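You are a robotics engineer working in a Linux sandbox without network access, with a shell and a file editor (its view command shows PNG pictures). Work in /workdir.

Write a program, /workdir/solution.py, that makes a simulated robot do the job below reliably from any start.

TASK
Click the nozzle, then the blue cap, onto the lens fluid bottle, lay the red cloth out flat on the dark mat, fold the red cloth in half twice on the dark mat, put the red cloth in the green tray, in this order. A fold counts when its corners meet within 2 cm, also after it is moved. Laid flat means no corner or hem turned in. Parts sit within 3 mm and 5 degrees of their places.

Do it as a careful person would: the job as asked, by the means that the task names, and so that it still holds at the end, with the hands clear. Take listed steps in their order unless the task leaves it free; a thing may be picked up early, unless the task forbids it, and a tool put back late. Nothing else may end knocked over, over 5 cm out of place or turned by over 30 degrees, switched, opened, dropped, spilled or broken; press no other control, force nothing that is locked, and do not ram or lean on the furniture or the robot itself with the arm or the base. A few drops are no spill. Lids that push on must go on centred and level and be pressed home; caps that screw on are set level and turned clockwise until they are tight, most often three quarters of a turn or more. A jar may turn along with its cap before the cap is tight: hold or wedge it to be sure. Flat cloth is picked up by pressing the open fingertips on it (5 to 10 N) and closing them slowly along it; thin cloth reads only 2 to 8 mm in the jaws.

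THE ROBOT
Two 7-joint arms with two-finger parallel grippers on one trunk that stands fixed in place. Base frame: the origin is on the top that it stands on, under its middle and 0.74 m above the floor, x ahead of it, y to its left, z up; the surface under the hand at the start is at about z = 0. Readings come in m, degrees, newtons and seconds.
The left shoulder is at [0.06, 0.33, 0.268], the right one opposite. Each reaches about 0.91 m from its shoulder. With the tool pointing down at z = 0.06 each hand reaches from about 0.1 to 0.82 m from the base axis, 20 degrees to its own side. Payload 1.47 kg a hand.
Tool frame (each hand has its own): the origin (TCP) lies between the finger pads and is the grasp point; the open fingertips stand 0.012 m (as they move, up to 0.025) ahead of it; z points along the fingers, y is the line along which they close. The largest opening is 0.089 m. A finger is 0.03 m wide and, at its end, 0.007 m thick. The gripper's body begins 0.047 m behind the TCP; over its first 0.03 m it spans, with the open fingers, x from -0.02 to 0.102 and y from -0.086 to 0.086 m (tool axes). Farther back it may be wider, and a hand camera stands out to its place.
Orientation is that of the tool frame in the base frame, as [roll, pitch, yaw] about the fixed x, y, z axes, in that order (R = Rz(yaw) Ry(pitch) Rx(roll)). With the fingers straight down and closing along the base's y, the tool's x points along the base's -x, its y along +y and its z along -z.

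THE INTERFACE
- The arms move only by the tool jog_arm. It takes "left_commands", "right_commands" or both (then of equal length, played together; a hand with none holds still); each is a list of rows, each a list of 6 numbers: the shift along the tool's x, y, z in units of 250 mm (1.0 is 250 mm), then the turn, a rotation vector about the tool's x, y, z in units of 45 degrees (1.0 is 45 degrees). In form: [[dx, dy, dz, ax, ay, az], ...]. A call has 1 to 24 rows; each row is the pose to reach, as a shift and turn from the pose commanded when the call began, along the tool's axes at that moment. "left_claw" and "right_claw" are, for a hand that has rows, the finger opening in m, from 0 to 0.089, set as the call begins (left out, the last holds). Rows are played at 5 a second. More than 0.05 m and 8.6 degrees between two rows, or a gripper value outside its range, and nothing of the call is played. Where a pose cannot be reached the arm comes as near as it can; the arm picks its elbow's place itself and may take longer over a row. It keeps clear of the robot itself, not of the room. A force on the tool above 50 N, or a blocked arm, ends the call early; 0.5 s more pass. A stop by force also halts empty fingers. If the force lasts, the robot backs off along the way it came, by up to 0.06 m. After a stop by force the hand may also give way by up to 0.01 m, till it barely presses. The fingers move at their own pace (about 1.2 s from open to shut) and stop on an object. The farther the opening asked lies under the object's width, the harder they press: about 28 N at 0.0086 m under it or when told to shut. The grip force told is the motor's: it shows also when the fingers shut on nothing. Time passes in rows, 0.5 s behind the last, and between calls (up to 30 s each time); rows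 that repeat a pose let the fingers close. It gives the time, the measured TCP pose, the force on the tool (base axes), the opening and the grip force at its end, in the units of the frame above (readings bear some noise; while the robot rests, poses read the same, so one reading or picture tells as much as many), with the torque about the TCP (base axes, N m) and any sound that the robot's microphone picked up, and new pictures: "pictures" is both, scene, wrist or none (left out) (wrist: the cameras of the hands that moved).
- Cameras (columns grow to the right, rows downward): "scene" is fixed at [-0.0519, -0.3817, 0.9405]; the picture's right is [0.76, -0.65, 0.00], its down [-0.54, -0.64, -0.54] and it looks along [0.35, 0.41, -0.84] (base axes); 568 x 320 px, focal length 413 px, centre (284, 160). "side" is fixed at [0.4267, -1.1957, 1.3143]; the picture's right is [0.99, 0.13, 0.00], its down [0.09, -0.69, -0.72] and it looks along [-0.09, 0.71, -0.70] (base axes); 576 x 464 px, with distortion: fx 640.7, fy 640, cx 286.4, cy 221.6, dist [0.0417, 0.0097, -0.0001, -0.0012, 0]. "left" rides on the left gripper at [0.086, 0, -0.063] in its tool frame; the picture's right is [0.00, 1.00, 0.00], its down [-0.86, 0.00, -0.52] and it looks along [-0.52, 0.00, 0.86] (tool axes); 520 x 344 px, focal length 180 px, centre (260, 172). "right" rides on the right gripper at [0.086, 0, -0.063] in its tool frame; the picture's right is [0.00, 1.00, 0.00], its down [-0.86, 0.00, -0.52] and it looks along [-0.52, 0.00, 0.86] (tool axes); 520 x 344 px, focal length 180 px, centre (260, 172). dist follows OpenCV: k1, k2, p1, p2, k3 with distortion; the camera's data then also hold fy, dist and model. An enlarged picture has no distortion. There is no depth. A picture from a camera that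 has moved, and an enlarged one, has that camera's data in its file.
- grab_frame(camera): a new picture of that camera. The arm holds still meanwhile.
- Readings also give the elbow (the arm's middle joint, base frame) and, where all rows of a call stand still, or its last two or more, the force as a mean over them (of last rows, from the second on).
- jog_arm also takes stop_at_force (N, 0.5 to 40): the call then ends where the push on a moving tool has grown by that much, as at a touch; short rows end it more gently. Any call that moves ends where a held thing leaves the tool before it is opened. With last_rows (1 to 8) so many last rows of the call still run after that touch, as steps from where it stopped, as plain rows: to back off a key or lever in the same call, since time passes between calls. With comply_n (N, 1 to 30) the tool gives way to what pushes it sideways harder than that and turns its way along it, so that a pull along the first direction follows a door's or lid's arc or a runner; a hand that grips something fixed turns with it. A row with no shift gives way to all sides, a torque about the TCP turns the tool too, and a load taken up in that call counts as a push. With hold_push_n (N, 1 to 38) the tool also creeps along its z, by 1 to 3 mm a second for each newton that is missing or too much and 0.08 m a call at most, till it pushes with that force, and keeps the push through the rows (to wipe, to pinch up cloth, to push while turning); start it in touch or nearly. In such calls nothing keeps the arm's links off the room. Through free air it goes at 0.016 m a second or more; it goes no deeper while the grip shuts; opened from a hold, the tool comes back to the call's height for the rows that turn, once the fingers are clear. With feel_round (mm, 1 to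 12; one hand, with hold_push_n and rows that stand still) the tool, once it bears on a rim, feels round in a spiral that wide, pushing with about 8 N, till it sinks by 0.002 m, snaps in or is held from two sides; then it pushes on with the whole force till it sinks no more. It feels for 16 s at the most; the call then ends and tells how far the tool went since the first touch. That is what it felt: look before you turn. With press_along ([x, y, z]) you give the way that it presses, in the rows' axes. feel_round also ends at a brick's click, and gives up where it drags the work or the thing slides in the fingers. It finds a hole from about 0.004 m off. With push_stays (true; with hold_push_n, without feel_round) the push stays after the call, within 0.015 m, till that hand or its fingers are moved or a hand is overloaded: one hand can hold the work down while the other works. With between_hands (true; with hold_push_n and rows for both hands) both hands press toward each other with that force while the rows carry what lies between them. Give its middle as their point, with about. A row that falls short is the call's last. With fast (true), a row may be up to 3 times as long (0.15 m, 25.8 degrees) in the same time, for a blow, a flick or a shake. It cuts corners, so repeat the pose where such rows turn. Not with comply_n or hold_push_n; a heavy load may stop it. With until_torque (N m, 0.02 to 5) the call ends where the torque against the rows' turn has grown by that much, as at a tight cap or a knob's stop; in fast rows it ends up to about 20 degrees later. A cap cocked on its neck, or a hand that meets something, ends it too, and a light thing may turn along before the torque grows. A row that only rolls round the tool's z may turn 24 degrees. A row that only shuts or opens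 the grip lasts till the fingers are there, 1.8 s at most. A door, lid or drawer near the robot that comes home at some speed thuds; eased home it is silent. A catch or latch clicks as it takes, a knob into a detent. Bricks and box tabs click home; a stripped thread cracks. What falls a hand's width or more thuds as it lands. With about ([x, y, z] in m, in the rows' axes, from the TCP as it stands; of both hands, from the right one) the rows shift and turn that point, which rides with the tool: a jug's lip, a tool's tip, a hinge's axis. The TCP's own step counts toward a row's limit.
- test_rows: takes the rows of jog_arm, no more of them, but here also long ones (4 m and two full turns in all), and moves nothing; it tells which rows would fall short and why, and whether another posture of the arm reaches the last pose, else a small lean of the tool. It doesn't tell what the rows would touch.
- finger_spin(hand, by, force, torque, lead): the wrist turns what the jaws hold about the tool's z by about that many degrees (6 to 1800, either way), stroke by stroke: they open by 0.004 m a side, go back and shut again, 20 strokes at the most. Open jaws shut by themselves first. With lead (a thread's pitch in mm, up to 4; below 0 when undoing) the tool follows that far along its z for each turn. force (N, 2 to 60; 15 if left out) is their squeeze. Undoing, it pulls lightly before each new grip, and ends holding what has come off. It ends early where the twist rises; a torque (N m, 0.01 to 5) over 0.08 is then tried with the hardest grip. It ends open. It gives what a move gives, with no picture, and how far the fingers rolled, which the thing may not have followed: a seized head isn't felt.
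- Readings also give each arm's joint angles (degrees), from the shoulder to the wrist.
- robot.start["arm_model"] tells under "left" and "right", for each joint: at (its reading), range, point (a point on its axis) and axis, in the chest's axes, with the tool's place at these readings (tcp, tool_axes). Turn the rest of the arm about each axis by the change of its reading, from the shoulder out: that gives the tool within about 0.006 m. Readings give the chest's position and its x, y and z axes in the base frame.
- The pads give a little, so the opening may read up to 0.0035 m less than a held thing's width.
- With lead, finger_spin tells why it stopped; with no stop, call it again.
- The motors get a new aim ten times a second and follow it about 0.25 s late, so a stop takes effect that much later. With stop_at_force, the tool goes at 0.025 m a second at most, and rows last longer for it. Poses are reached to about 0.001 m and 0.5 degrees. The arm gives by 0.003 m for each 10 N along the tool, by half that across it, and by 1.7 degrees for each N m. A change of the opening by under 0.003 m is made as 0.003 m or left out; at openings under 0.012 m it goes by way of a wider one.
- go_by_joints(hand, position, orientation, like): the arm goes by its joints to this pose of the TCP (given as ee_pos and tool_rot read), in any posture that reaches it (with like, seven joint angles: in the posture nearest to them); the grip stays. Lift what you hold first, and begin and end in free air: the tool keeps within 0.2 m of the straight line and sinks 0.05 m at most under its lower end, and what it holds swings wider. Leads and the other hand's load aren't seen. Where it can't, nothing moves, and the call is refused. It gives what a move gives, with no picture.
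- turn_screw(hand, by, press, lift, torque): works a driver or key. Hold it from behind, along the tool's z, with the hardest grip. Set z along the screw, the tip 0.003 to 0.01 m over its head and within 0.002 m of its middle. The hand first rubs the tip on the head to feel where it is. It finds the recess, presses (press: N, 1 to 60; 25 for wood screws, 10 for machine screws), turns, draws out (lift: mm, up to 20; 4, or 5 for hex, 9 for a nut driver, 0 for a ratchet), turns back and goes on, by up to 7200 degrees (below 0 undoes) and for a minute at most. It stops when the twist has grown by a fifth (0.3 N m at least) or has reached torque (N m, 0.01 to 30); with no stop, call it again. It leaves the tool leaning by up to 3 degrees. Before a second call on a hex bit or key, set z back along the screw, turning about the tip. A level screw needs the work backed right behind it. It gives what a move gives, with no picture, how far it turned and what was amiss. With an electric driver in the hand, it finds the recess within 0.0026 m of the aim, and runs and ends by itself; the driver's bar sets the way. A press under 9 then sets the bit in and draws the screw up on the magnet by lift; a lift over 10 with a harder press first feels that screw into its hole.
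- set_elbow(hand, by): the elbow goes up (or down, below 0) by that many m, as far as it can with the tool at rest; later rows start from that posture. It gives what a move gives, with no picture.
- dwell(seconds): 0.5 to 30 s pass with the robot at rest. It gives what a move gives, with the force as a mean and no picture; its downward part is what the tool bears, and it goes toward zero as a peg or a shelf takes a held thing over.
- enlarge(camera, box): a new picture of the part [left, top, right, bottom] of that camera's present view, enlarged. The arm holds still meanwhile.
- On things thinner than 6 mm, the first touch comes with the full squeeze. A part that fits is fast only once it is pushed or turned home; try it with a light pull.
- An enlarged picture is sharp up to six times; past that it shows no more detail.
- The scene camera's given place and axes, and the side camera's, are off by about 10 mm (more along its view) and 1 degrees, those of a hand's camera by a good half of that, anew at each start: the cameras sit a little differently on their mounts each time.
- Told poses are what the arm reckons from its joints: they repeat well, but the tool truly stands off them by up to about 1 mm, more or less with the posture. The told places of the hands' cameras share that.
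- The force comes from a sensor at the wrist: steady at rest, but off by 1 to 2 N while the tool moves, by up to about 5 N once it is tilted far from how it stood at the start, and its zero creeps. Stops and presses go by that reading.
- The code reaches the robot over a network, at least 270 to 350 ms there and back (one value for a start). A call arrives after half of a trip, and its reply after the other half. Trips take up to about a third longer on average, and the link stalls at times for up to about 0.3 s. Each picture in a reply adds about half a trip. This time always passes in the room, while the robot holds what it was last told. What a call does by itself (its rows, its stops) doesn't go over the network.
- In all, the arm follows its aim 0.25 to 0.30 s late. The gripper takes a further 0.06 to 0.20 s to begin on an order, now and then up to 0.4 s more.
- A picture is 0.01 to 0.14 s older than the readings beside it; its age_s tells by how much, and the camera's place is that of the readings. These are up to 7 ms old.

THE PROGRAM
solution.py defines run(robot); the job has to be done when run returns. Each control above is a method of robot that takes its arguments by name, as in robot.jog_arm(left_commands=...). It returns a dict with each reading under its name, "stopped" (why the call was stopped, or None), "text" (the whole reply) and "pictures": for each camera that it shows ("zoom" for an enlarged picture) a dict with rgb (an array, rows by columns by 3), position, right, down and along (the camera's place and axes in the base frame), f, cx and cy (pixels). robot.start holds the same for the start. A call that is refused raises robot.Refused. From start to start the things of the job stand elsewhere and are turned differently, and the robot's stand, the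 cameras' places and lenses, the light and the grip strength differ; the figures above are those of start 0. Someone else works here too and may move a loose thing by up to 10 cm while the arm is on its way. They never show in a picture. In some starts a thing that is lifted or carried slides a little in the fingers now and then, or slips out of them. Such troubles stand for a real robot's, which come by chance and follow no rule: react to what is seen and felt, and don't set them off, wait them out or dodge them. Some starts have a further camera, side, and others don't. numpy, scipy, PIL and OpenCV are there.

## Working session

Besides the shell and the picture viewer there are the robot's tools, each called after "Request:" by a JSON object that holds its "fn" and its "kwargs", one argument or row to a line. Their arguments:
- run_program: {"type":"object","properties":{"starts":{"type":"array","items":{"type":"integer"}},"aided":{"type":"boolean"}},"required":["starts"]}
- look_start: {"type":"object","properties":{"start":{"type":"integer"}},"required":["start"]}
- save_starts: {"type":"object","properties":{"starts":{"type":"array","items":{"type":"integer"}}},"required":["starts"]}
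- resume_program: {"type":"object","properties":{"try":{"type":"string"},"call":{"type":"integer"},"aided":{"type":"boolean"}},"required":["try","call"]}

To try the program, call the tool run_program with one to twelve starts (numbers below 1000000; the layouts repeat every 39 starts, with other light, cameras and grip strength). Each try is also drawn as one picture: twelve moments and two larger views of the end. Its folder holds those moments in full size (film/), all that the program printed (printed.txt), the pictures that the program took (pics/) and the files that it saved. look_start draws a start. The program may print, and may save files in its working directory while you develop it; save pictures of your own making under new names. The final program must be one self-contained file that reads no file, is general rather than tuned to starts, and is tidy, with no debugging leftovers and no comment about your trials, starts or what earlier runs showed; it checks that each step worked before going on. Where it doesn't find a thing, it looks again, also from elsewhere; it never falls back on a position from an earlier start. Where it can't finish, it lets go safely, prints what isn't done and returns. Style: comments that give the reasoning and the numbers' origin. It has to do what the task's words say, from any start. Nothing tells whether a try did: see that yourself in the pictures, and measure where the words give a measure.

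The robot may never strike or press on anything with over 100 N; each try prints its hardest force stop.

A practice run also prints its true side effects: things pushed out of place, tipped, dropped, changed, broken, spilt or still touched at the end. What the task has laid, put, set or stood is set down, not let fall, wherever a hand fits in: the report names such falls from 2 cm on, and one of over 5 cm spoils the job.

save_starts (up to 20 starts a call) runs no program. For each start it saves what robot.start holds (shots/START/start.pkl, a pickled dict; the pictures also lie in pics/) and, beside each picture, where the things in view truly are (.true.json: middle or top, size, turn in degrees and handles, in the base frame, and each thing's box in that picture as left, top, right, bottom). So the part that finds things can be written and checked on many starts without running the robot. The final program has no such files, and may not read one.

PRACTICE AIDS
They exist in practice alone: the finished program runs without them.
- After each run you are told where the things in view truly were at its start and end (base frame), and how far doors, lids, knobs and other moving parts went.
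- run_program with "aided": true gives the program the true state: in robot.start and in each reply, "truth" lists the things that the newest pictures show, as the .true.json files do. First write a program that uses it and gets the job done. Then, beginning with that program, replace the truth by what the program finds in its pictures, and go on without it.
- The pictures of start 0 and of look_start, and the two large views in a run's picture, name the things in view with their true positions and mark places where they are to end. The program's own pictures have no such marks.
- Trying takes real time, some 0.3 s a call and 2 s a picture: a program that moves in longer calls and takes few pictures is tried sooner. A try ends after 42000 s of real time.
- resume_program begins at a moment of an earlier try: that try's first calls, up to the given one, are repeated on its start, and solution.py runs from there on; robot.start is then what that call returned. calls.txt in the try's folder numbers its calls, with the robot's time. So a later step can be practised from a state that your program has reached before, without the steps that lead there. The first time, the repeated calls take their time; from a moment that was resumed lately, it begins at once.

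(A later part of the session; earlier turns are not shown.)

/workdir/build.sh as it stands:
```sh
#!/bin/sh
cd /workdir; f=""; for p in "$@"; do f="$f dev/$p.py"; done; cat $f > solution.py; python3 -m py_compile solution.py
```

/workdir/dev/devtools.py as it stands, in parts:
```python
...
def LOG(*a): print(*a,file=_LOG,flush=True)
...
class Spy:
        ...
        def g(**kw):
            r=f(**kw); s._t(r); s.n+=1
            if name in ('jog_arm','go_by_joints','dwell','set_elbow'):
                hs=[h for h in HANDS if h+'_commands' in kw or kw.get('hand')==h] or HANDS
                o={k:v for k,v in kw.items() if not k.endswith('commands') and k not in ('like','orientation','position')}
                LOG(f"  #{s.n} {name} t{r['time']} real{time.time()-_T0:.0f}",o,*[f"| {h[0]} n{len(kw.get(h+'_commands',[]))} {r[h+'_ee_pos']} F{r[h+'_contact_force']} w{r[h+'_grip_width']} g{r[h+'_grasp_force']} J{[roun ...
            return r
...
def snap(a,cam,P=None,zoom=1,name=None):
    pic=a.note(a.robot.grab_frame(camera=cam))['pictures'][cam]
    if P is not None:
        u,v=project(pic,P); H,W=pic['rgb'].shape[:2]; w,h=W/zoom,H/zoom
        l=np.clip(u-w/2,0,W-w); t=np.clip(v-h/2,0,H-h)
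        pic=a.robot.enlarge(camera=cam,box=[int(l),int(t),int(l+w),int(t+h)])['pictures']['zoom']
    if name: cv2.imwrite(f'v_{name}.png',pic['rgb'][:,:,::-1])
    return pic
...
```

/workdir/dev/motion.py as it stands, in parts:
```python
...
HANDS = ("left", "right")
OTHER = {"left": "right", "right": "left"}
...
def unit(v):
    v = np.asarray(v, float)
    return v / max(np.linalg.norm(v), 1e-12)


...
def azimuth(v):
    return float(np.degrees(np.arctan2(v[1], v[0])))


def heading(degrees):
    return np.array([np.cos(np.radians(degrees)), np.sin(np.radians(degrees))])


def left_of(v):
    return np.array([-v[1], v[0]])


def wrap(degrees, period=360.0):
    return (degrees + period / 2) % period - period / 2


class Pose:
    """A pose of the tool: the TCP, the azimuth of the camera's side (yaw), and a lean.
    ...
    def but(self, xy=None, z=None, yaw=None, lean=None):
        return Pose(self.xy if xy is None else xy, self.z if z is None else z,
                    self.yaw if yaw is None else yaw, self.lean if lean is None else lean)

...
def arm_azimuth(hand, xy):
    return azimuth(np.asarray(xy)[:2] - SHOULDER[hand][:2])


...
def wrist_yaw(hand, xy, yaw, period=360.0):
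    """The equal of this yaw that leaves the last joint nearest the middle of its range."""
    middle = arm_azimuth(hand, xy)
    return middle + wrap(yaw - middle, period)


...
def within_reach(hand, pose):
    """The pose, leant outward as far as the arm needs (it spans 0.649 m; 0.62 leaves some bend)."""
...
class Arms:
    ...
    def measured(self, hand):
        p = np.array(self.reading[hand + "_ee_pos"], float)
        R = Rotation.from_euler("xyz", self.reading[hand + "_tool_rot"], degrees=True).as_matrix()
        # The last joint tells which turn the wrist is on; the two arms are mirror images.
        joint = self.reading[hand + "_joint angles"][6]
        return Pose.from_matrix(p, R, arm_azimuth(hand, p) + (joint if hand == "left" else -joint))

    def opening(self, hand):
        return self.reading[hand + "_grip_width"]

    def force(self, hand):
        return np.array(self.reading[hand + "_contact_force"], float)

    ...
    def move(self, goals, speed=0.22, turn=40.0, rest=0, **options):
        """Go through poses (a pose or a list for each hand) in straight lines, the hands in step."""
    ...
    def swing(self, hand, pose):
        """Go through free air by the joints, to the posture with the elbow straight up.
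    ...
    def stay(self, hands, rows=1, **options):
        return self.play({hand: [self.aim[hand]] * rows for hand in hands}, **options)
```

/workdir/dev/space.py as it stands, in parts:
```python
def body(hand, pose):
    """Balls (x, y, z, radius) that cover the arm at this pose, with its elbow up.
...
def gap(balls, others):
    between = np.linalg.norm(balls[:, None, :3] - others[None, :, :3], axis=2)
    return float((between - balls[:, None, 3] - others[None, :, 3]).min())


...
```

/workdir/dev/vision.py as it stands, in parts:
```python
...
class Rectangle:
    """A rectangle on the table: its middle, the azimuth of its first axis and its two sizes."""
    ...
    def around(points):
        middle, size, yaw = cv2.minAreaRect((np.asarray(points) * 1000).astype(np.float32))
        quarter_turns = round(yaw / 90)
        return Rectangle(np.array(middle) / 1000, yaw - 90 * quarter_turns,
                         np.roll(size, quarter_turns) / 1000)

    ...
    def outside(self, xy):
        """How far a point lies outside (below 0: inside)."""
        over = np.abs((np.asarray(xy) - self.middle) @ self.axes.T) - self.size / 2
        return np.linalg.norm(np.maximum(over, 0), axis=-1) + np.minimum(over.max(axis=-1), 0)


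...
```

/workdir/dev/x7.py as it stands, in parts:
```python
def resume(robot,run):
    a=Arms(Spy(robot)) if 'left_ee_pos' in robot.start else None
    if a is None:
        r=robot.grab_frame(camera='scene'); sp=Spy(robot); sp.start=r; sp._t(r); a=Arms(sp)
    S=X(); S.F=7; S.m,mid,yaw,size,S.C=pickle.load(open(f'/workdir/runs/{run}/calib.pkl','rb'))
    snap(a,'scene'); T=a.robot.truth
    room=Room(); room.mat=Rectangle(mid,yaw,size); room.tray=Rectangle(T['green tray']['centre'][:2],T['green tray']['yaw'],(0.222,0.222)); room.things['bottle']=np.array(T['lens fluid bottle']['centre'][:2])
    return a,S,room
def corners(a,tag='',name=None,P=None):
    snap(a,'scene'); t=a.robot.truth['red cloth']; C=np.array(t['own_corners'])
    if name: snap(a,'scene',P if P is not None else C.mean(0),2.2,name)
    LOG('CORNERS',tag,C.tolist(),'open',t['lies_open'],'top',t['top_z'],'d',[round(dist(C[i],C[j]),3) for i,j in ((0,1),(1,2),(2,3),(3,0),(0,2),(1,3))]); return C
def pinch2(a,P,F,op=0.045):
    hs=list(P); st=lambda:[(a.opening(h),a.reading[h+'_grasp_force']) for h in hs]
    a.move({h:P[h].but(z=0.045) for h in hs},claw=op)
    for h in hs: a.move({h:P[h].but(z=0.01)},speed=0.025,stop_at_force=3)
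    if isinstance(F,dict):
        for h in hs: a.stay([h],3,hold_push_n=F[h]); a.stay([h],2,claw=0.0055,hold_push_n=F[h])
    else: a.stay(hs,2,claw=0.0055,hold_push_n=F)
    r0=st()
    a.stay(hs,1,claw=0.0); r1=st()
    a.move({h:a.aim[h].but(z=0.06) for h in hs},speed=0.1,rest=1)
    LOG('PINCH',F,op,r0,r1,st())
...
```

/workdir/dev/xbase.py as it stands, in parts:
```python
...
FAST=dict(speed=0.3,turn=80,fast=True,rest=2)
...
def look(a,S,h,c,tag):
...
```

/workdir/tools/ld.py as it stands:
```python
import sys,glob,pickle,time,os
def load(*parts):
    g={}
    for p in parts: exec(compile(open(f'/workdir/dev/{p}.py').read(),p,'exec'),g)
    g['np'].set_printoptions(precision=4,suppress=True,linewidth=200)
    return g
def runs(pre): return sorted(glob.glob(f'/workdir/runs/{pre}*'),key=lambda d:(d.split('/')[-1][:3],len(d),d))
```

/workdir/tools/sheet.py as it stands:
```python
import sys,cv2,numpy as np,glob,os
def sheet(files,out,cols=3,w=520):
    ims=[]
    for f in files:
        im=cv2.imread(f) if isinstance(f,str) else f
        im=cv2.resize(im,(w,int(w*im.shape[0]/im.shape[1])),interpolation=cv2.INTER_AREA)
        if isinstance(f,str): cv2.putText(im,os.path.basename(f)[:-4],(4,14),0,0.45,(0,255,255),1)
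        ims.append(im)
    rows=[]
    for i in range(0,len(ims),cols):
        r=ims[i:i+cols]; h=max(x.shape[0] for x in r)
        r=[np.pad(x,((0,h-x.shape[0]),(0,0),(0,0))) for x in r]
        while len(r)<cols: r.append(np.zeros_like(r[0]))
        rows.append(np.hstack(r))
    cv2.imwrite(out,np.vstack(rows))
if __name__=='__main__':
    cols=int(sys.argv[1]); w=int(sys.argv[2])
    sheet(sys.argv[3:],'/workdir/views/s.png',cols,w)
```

View /workdir/views/s.png

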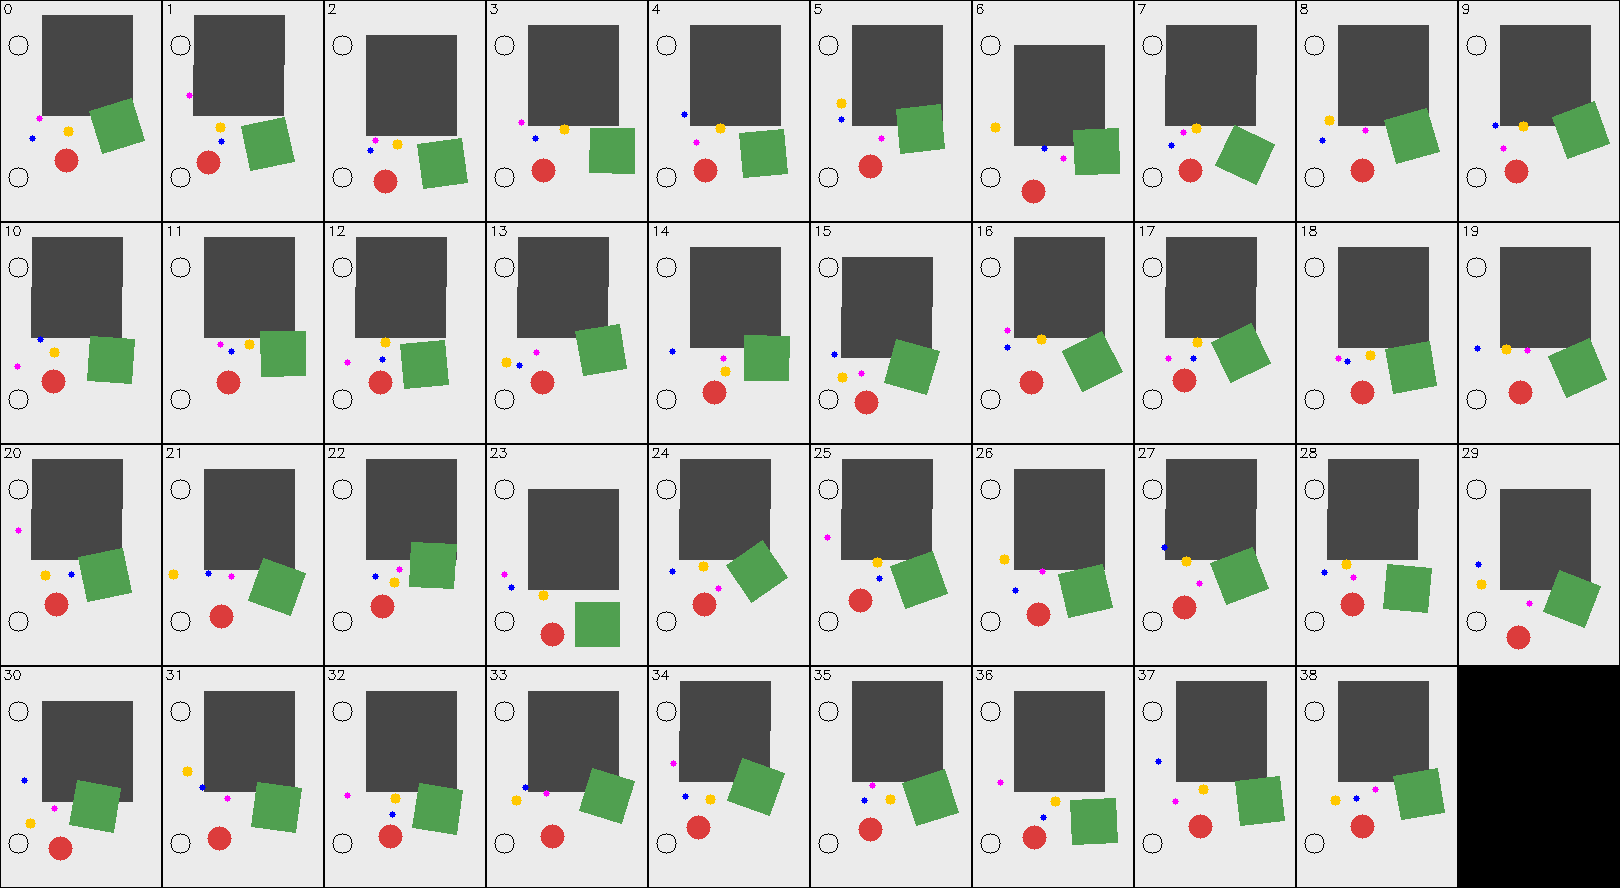

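```bash
cd /workdir && python3 - <<'E'
s=open('dev/x7.py').read()
s+='''
def fold2(a,room,g,way,end,F,tag,lean=0,op=0.045):
    """end = where the ridge's middle is to lie"""
    out={h:unit(g[h]-g[OTHER[h]]) for h in HANDS}; mid=(g['left']+g['right'])/2
    P={h:Pose(g[h]+out[h]*0.025*np.sin(np.radians(lean)),0.026,wrist_yaw(h,g[h],azimuth(out[h])),-out[h]*lean) for h in HANDS}
    a.move({h:P[h].but(z=0.15,xy=g[h]+out[h]*0.03) for h in HANDS},**FAST)
    pinch2(a,P,F,op)
    at=lambda s,z:{h:P[h].but(xy=P[h].xy-mid+end+way*s,z=z) for h in HANDS}
    a.move({h:[P[h].but(z=0.19),at(-0.19,0.19)[h]] for h in HANDS},speed=0.1,rest=3); corners(a,tag+' hung',tag+'a')
    a.move({h:[at(s,z)[h] for s,z in ((-0.18,0.165),(-0.13,0.14),(-0.03,0.05),(-0.015,0.032))] for h in HANDS},speed=0.12)
    a.stay(HANDS,2,claw=0.02)
    a.move({h:[at(s,z)[h] for s,z in ((0.01,0.04),(0.015,0.15))] for h in HANDS},speed=0.1)
def low_drag(a,room,p,back,L,inside=0.016,top=0.075):
    h='right'; g=p+back*inside; yaw=wrist_yaw(h,g,azimuth(back)+90,180); P=Pose(g,0.03,yaw); t=room.tray
    a.swing('left',Pose((0.35,0.42),0.3,0)); a.move({h:P.but(z=0.15)},**FAST)
    pinch2(a,{h:P},{h:12},0.05,lift=0.045)
    way=unit(t.middle-(p+back*L/2)); turn=wrap(azimuth(way)-azimuth(-back)); end=t.middle+way*(L/2-0.015); LOG('turn',turn)
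    line=np.linspace(g,end,40); k=int(np.argmax(t.outside(line)<0.04)); j=int(np.argmax(t.outside(line)<-0.05))
    at=lambda i,z:within_reach(h,Pose(line[i],z,yaw+turn*min(1,i/20)))
    a.move({h:[at(max(k,1),top),at(j,top)]},speed=0.06,rest=1); corners(a,'rim','t0')
    a.move({h:[at(36,0.045),at(39,0.038)]},speed=0.06,rest=1); corners(a,'in','t1')
    a.stay([h],2,claw=0.025); a.move({h:[a.aim[h].but(xy=end+way*0.015,z=0.05),a.aim[h].but(xy=end+way*0.015,z=0.15)]},speed=0.1)
'''
s=s.replace("def pinch2(a,P,F,op=0.045):","def pinch2(a,P,F,op=0.045,lift=0.06):").replace("a.aim[h].but(z=0.06) for h in hs","a.aim[h].but(z=lift) for h in hs")
open('dev/x7.py','w').write(s)
E
cat > dev/r7.py <<'E'
def run(robot):
    a,S,room=resume(robot,'012_start2')
    a.swing('left',Pose((0.40,0.25),0.3,-20)); a.swing('right',Pose((0.33,-0.2),0.3,30))
    r=Rectangle((0.4053+0.004,0.1127),1.0,(0.146,0.30)); u=r.axes[0]; g={'left':r.middle+u*(r.size[0]/2-0.013),'right':r.middle-u*(r.size[0]/2-0.013)}
    fold2(a,room,g,-left_of(u),np.array([0.50,-0.06]),{'left':14,'right':14},'f2',lean=4)
    sh=look(a,S,'left',np.array([0.5,0.02]),'2'); C=corners(a,'fold2'); LOG('CALL',a.robot.n)
    r=Rectangle.around(sh.line); v=r.axes[1]
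    low_drag(a,room,r.middle-v*r.size[1]/2,v,0.15)
    sh=look(a,S,'right',room.tray.middle,'3'); C=corners(a,'tray')
E
./build.sh motion vision space clothsee devtools xbase x7 r7
```

```text
(no output)
```

Request:
{"fn": "resume_program", "kwargs": {
  "try": "013_start2",
  "call": 154,
  "aided": true
}}

```text
start 2: the program ran to its end; ended at 391 s after 48 calls; force stops 0; side effects: none; picture: runs/019_start2/film.png
truly, at the start (base frame, m): lens fluid bottle middle [0.338, -0.168, 0.037], turned -85.0 degrees; white dropper nozzle middle [0.229, -0.148, 0.014], turned 170.0 degrees; blue dropper cap middle [0.201, -0.196, 0.01], turned -138.0 degrees; red cloth middle [0.278, -0.351, 0.017], its own corners [[0.198, -0.278, 0.005], [0.236, -0.343, 0.001], [0.272, -0.481, 0.001], [0.382, -0.324, 0.003]], 29% lying open; dark mat top [0.405, 0.13, 0.0], turned 90.0 degrees; cloth tray top [0.564, -0.263, 0.004], turned -82.0 degrees; green tray middle [0.564, -0.263, 0.011], turned -82.0 degrees; pegged wooden platter middle [0.305, -0.67, 0.019], turned -90.0 degrees; window handle middle [0.779, -0.594, 0.537], turned to 0.0 degrees (shut 0.0, open 90.0)
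truly, at the end (base frame, m): lens fluid bottle middle [0.338, -0.168, 0.037], turned -85.0 degrees; white dropper nozzle middle [0.229, -0.148, 0.014], turned 170.0 degrees; blue dropper cap middle [0.201, -0.196, 0.01], turned -138.0 degrees; red cloth middle [0.561, -0.272, 0.009], its own corners [[0.464, -0.24, 0.005], [0.489, -0.204, 0.015], [0.493, -0.205, 0.005], [0.477, -0.241, 0.005]], 28% lying open; dark mat top [0.405, 0.13, 0.0], turned 90.0 degrees; cloth tray top [0.564, -0.263, 0.004], turned -82.0 degrees; folded green t-shirt middle [0.305, 0.501, 0.03], turned -89.0 degrees; folded orange t-shirt middle [0.311, 0.506, 0.01], turned -91.0 degrees; green tray middle [0.564, -0.263, 0.011], turned -82.0 degrees; small yellow t-shirt middle [0.589, 0.52, 0.035], its own corners (two of the hem, then the upper outer ends) [[0.491, 0.498, 0.002], [0.581, 0.484, 0.001], [0.66, 0.449, 0.001], [0.554, 0.618, 0.001]], the middle of its top edge [0.686, 0.559, 0.008], 23% lying open
truly, parts that move: window handle turns from 0 (shut) to 90 (open) degrees: 0 at the start, 0 to 0 on the way, 0 at the end
```

```bash
cd /workdir && d=$(ls -d runs/019*); grep -vE "^(  #|LOOK)" $d/log.txt | cut -c1-300;  python3 tools/sheet.py 5 320 $d/v_{f2a,2,t0,t1,3}.png
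```

```text
PINCH {'left': 14, 'right': 14} 0.045 [(0.0055, 3.4), (0.0044, 0.0)] [(0.0055, 3.4), (0.0021, 28.0)] [(0.0025, 27.4), (0.0021, 28.1)]
CORNERS f2 hung [[0.429, 0.138, 0.031], [0.464, 0.145, 0.014], [0.463, 0.114, 0.012], [0.434, 0.115, 0.038]] open 0.08 top 0.181 d [0.04, 0.031, 0.039, 0.025, 0.046, 0.049]
CORNERS fold2 [[0.427, 0.087, 0.001], [0.463, 0.109, 0.008], [0.467, 0.106, 0.001], [0.434, 0.068, 0.001]] open 0.27 top 0.027 d [0.043, 0.009, 0.05, 0.02, 0.044, 0.051]
CALL 25
PINCH {'right': 12} 0.05 [(0.0101, 16.6)] [(0.0029, 28.3)] [(0.0029, 28.1)]
turn 14.711583288876739
CORNERS rim [[0.439, -0.139, 0.001], [0.46, -0.102, 0.007], [0.464, -0.103, 0.001], [0.449, -0.143, 0.001]] open 0.23 top 0.073 d [0.043, 0.007, 0.043, 0.011, 0.044, 0.043]
CORNERS in [[0.465, -0.239, 0.005], [0.489, -0.205, 0.015], [0.493, -0.205, 0.005], [0.477, -0.241, 0.005]] open 0.25 top 0.036 d [0.043, 0.011, 0.039, 0.012, 0.044, 0.039]
CORNERS tray [[0.464, -0.24, 0.005], [0.489, -0.204, 0.015], [0.493, -0.205, 0.005], [0.477, -0.241, 0.005]] open 0.28 top 0.03 d [0.045, 0.011, 0.039, 0.013, 0.045, 0.04]
```

View /workdir/views/s.png

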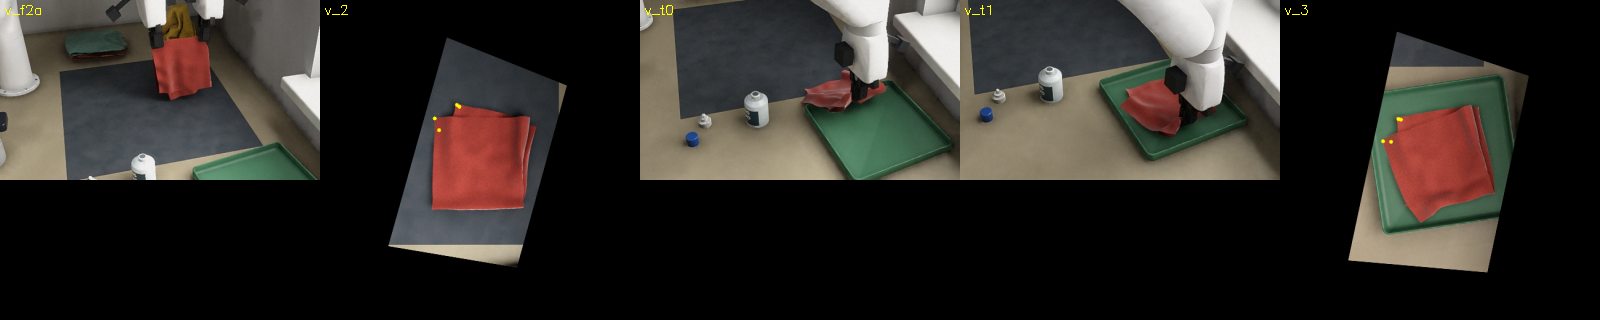

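```bash
cd /workdir
cat > dev/r7.py <<'E'
def trial(a,h,xy,name,op,pre,steps=(0.0055,),lean=(0,0),yaw=180):
    P=Pose(xy,0.026,wrist_yaw(h,xy,yaw),lean); st=lambda:(round(a.measured(h).z,4),a.opening(h),a.reading[h+'_grasp_force'],a.force(h)[2])
    cs=lambda:(snap(a,'scene'),np.array(a.robot.truth['red cloth']['own_corners']))[1]
    a.move({h:P.but(z=0.10)},**FAST); C0=cs()
    a.move({h:P.but(z=0.036)},claw=op,rest=2); a.move({h:P.but(z=0.005)},speed=0.025,stop_at_force=3); L=[]
    a.stay([h],3,hold_push_n=pre); L.append(st())
    for w in steps: a.stay([h],1,claw=w,hold_push_n=pre)
    L.append(st()); C1=cs()
    a.move({h:P.but(z=0.04)},claw=0.0,rest=1); a.move({h:P.but(z=0.06)},rest=2); L.append(st()); C2=cs(); snap(a,h,(*xy,0.02),2.5,name)
    LOG('TRIAL',name,[tuple(map(float,x)) for x in L],(C1-C0)[:,1],(C2-C0)[:,1])
    a.move({h:P.but(z=0.032)}); a.move({h:P.but(z=0.01)},speed=0.025,stop_at_force=3); a.stay([h],2,hold_push_n=pre); a.stay([h],2,claw=op+0.01,hold_push_n=pre); a.move({h:P.but(z=0.10)},rest=1)
def run(robot):
    a,S,room=resume(robot,'012_start2')
    a.swing('left',Pose((0.35,0.42),0.3,0)); a.swing('right',Pose((0.33,-0.2),0.3,30))
    trial(a,'right',(0.350,0.199),'0op60',0.06,11)
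    trial(a,'right',(0.352,0.035),'1op60slow',0.06,11,steps=(0.052,0.044,0.036,0.028,0.02,0.012,0.0055))
E
./build.sh motion vision space clothsee devtools xbase x7 r7
```

```text
(no output)
```

Request:
{"fn": "resume_program", "kwargs": {
  "try": "013_start2",
  "call": 154,
  "aided": true
}}

```text
start 2: the program ran to its end; ended at 366 s after 43 calls; force stops 0; side effects: none; picture: runs/020_start2/film.png
truly, at the start (base frame, m): lens fluid bottle middle [0.338, -0.168, 0.037], turned -85.0 degrees; white dropper nozzle middle [0.229, -0.148, 0.014], turned 170.0 degrees; blue dropper cap middle [0.201, -0.196, 0.01], turned -138.0 degrees; red cloth middle [0.278, -0.351, 0.017], its own corners [[0.198, -0.278, 0.005], [0.236, -0.343, 0.001], [0.272, -0.481, 0.001], [0.382, -0.324, 0.003]], 29% lying open; dark mat top [0.405, 0.13, 0.0], turned 90.0 degrees; cloth tray top [0.564, -0.263, 0.004], turned -82.0 degrees; green tray middle [0.564, -0.263, 0.011], turned -82.0 degrees; pegged wooden platter middle [0.305, -0.67, 0.019], turned -90.0 degrees; window handle middle [0.779, -0.594, 0.537], turned to 0.0 degrees (shut 0.0, open 90.0)
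truly, at the end (base frame, m): lens fluid bottle middle [0.338, -0.168, 0.037], turned -85.0 degrees; white dropper nozzle middle [0.229, -0.148, 0.014], turned 170.0 degrees; blue dropper cap middle [0.201, -0.196, 0.01], turned -138.0 degrees; red cloth middle [0.395, 0.108, 0.004], its own corners [[0.312, 0.23, 0.001], [0.32, 0.195, 0.01], [0.337, -0.018, 0.001], [0.344, -0.026, 0.018]], 47% lying open; dark mat top [0.405, 0.13, 0.0], turned 90.0 degrees; cloth tray top [0.564, -0.263, 0.004], turned -82.0 degrees; folded green t-shirt middle [0.305, 0.501, 0.03], turned -89.0 degrees; folded orange t-shirt middle [0.311, 0.506, 0.01], turned -91.0 degrees; small yellow t-shirt middle [0.589, 0.52, 0.035], its own corners (two of the hem, then the upper outer ends) [[0.491, 0.498, 0.002], [0.581, 0.484, 0.001], [0.66, 0.449, 0.001], [0.554, 0.618, 0.001]], the middle of its top edge [0.686, 0.559, 0.008], 23% lying open; green tray middle [0.564, -0.263, 0.011], turned -82.0 degrees
truly, parts that move: window handle turns from 0 (shut) to 90 (open) degrees: 0 at the start, 0 to 0 on the way, 0 at the end
```

```bash
cd /workdir && d=$(ls -d runs/020*); grep -vE "^(  #|LOOK)" $d/log.txt | cut -c1-300;  python3 tools/sheet.py 2 500 $d/v_*.png
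```

```text
TRIAL 0op60 [(0.0227, 0.0612, 3.1, 11.4), (0.0269, 0.0101, 16.5, 10.1), (0.0605, 0.0032, 9.3, -0.3)] [-0.021 -0.021  0.03   0.03 ] [-0.045 -0.05   0.035  0.039]
TRIAL 1op60slow [(0.0228, 0.0608, 2.7, 11.6), (0.0266, 0.0036, 3.1, 10.0), (0.06, 0.0029, 28.0, -0.1)] [-0.023 -0.022  0.026  0.031] [-0.031 -0.029  0.058  0.03 ]
```

View /workdir/views/s.png

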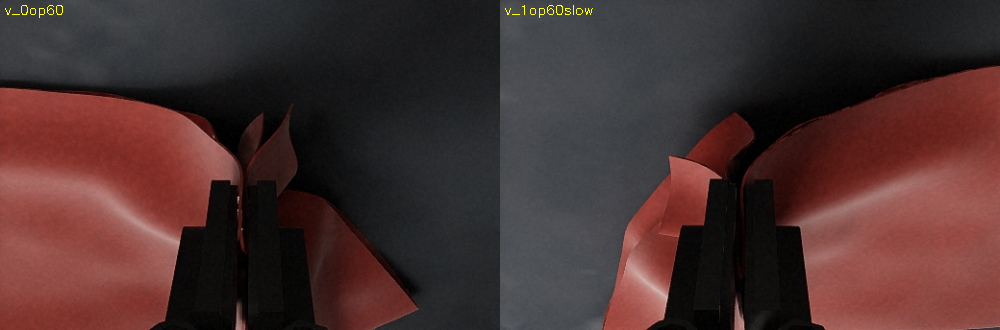

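```bash
cd /workdir
cat > dev/r7.py <<'E'
def run(robot):
    a,S,room=resume(robot,'012_start2')
    a.swing('left',Pose((0.40,0.25),0.3,-20)); a.swing('right',Pose((0.33,-0.2),0.3,30))
    r=Rectangle((0.4053+0.004,0.1127),1.0,(0.146,0.30)); u=r.axes[0]; g={'left':r.middle+u*(r.size[0]/2-0.013),'right':r.middle-u*(r.size[0]/2-0.013)}
    fold2(a,room,g,-left_of(u),np.array([0.50,-0.06]),{'left':11,'right':11},'f2',lean=4,op=0.06)
    sh=look(a,S,'left',np.array([0.5,0.02]),'2'); C=corners(a,'fold2'); LOG('CALL',a.robot.n)
    r=Rectangle.around(sh.line); v=r.axes[1]
    low_drag(a,room,r.middle-v*r.size[1]/2,v,0.15)
    sh=look(a,S,'right',room.tray.middle,'3'); C=corners(a,'tray')
E
sed -i 's/a.move({h:P\[h\].but(z=0.045) for h in hs},claw=op)/a.move({h:P[h].but(z=0.04) for h in hs},claw=op,rest=1)/; s/a.move({h:P\[h\].but(z=0.01)},speed=0.025,stop_at_force=3)/a.move({h:P[h].but(z=0.005)},speed=0.025,stop_at_force=3)/' dev/x7.py
./build.sh motion vision space clothsee devtools xbase x7 r7
```

```text
(no output)
```

Request:
{"fn": "resume_program", "kwargs": {
  "try": "013_start2",
  "call": 154,
  "aided": true
}}

```text
start 2: the program ran to its end; ended at 397 s after 48 calls; force stops 0; side effects: none; picture: runs/021_start2/film.png
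truly, at the start (base frame, m): lens fluid bottle middle [0.338, -0.168, 0.037], turned -85.0 degrees; white dropper nozzle middle [0.229, -0.148, 0.014], turned 170.0 degrees; blue dropper cap middle [0.201, -0.196, 0.01], turned -138.0 degrees; red cloth middle [0.278, -0.351, 0.017], its own corners [[0.198, -0.278, 0.005], [0.236, -0.343, 0.001], [0.272, -0.481, 0.001], [0.382, -0.324, 0.003]], 29% lying open; dark mat top [0.405, 0.13, 0.0], turned 90.0 degrees; cloth tray top [0.564, -0.263, 0.004], turned -82.0 degrees; green tray middle [0.564, -0.263, 0.011], turned -82.0 degrees; pegged wooden platter middle [0.305, -0.67, 0.019], turned -90.0 degrees; window handle middle [0.779, -0.594, 0.537], turned to 0.0 degrees (shut 0.0, open 90.0)
truly, at the end (base frame, m): lens fluid bottle middle [0.338, -0.168, 0.037], turned -85.0 degrees; white dropper nozzle middle [0.229, -0.148, 0.014], turned 170.0 degrees; blue dropper cap middle [0.201, -0.196, 0.01], turned -138.0 degrees; red cloth middle [0.573, -0.259, 0.01], its own corners [[0.487, -0.23, 0.008], [0.499, -0.187, 0.012], [0.523, -0.175, 0.005], [0.502, -0.215, 0.005]], 28% lying open; dark mat top [0.405, 0.13, 0.0], turned 90.0 degrees; cloth tray top [0.564, -0.263, 0.004], turned -82.0 degrees; folded green t-shirt middle [0.305, 0.501, 0.03], turned -89.0 degrees; folded orange t-shirt middle [0.311, 0.506, 0.01], turned -91.0 degrees; green tray middle [0.564, -0.263, 0.011], turned -82.0 degrees; small yellow t-shirt middle [0.589, 0.52, 0.035], its own corners (two of the hem, then the upper outer ends) [[0.491, 0.498, 0.002], [0.581, 0.484, 0.001], [0.66, 0.449, 0.001], [0.554, 0.618, 0.001]], the middle of its top edge [0.686, 0.559, 0.008], 23% lying open
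truly, parts that move: window handle turns from 0 (shut) to 90 (open) degrees: 0 at the start, 0 to 0 on the way, 0 at the end
```

```bash
cd /workdir && d=$(ls -d runs/* | tail -1); echo $d; grep -vE "^(  #|LOOK)" $d/log.txt | cut -c1-300;  python3 tools/sheet.py 5 320 $d/v_{f2a,2,t0,t1,3}.png
```

```text
runs/021_start2
PINCH {'left': 11, 'right': 11} 0.06 [(0.0051, 0.0), (0.0047, 4.1)] [(0.0029, 28.0), (0.0047, 4.5)] [(0.0029, 28.0), (0.0029, 27.8)]
CORNERS f2 hung [[0.422, 0.136, 0.047], [0.432, 0.138, 0.048], [0.462, 0.112, 0.025], [0.435, 0.112, 0.053]] open 0.07 top 0.193 d [0.01, 0.046, 0.039, 0.028, 0.052, 0.027]
CORNERS fold2 [[0.426, 0.055, 0.004], [0.431, 0.056, 0.004], [0.459, 0.064, 0.001], [0.433, 0.027, 0.001]] open 0.27 top 0.033 d [0.005, 0.029, 0.045, 0.029, 0.034, 0.029]
CALL 25
PINCH {'right': 12} 0.05 [(0.0055, 4.0)] [(0.0055, 4.1)] [(0.0021, 28.0)]
turn 18.71170991963851
CORNERS rim [[0.455, -0.128, 0.003], [0.465, -0.08, 0.008], [0.49, -0.069, 0.001], [0.468, -0.109, 0.001]] open 0.24 top 0.075 d [0.049, 0.028, 0.046, 0.023, 0.069, 0.03]
CORNERS in [[0.486, -0.235, 0.012], [0.499, -0.187, 0.012], [0.523, -0.175, 0.005], [0.502, -0.215, 0.005]] open 0.26 top 0.039 d [0.05, 0.028, 0.045, 0.027, 0.071, 0.029]
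CORNERS tray [[0.487, -0.23, 0.008], [0.499, -0.187, 0.012], [0.523, -0.175, 0.005], [0.502, -0.215, 0.005]] open 0.28 top 0.035 d [0.045, 0.028, 0.045, 0.021, 0.066, 0.029]
```

View /workdir/views/s.png

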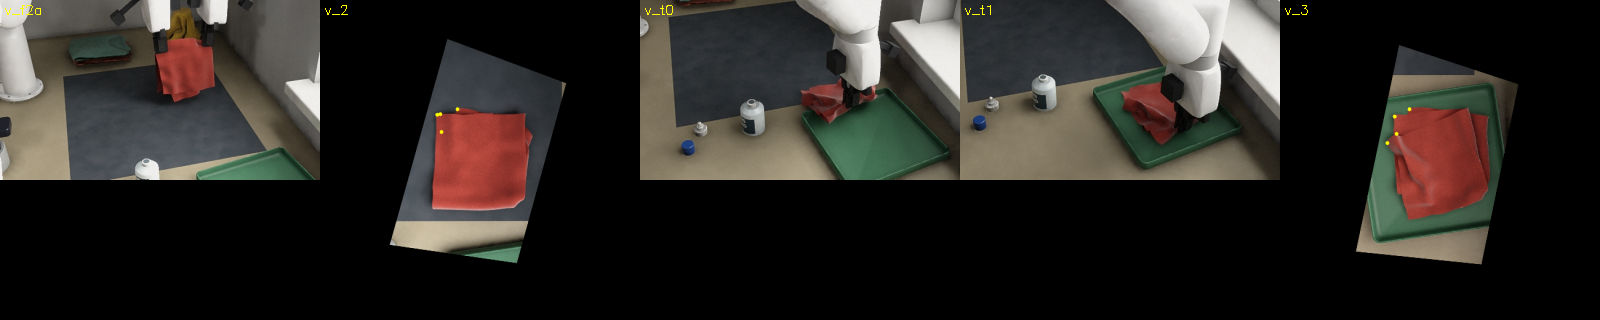

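```bash
cd /workdir
cat > tools/t_m.py <<'E'
import sys; sys.path.insert(0,'/workdir/tools')
from ld import *; globals().update(load('motion','vision','space'))
for c in ((0.42,0.12),(0.40,0.22),(0.48,0.1)):
  for lean in (0,8,15):
    r=[]
    for phi in (0,15,30,45,60,90,135):
        u=heading(phi); c=np.array(c)
        P={'left':Pose(c+u*0.06,0.027,wrist_yaw('left',c,phi),-u*lean),'right':Pose(c-u*0.058,0.027,wrist_yaw('right',c,phi+180))}
        r.append((phi,round(gap(body('left',P['left']),body('right',P['right'])),3),round(P['right'].yaw-arm_azimuth('right',c))))
    print(c,lean,r)
E
python3 tools/t_m.py; grep -h "^LOOK" runs/012_start{2,19,1}/log.txt | cut -c1-52 | awk '$9>0.9'
```

```text
[0.42 0.12] 0 [(0, -0.054, 129), (15, -0.038, 144), (30, -0.02, 159), (45, -0.002, 174), (60, 0.008, -171), (90, 0.008, -141), (135, 0.008, -96)]
[0.42 0.12] 8 [(0, -0.035, 129), (15, -0.012, 144), (30, 0.005, 159), (45, 0.022, 174), (60, 0.031, -171), (90, 0.031, -141), (135, 0.031, -96)]
[0.42 0.12] 15 [(0, -0.017, 129), (15, 0.004, 144), (30, 0.028, 159), (45, 0.041, 174), (60, 0.041, -171), (90, 0.041, -141), (135, 0.041, -96)]
[0.4  0.22] 0 [(0, -0.066, 122), (15, -0.052, 137), (30, -0.036, 152), (45, -0.018, 167), (60, 0.0, -178), (90, 0.008, -148), (135, 0.008, -103)]
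[0.4  0.22] 8 [(0, -0.047, 122), (15, -0.03, 137), (30, -0.01, 152), (45, 0.006, 167), (60, 0.023, -178), (90, 0.031, -148), (135, 0.031, -103)]
[0.4  0.22] 15 [(0, -0.026, 122), (15, -0.011, 137), (30, 0.008, 152), (45, 0.03, 167), (60, 0.041, -178), (90, 0.041, -148), (135, 0.041, -103)]
[0.48 0.1 ] 0 [(0, -0.056, 134), (15, -0.039, 149), (30, -0.021, 164), (45, -0.002, 179), (60, 0.008, -166), (90, 0.008, -136), (135, 0.008, -91)]
[0.48 0.1 ] 8 [(0, -0.04, 134), (15, -0.015, 149), (30, 0.005, 164), (45, 0.022, 179), (60, 0.031, -166), (90, 0.031, -136), (135, 0.031, -91)]
[0.48 0.1 ] 15 [(0, -0.022, 134), (15, 0.001, 149), (30, 0.027, 164), (45, 0.041, 179), (60, 0.041, -166), (90, 0.041, -136), (135, 0.041, -91)]
LOOK 4 (344, 520, 3) area 0.94 open 0.97 top 0.012 [
LOOK 5 (344, 520, 3) area 0.95 open 0.98 top 0.01 [[
LOOK 5 (344, 520, 3) area 0.94 open 0.96 top 0.014 [
LOOK 6 (344, 520, 3) area 0.93 open 0.95 top 0.014 [
LOOK 7 (344, 520, 3) area 0.93 open 0.98 top 0.015 [
LOOK 5 (344, 520, 3) area 0.93 open 0.96 top 0.016 [
LOOK 6 (344, 520, 3) area 0.89 open 0.92 top 0.015 [
```

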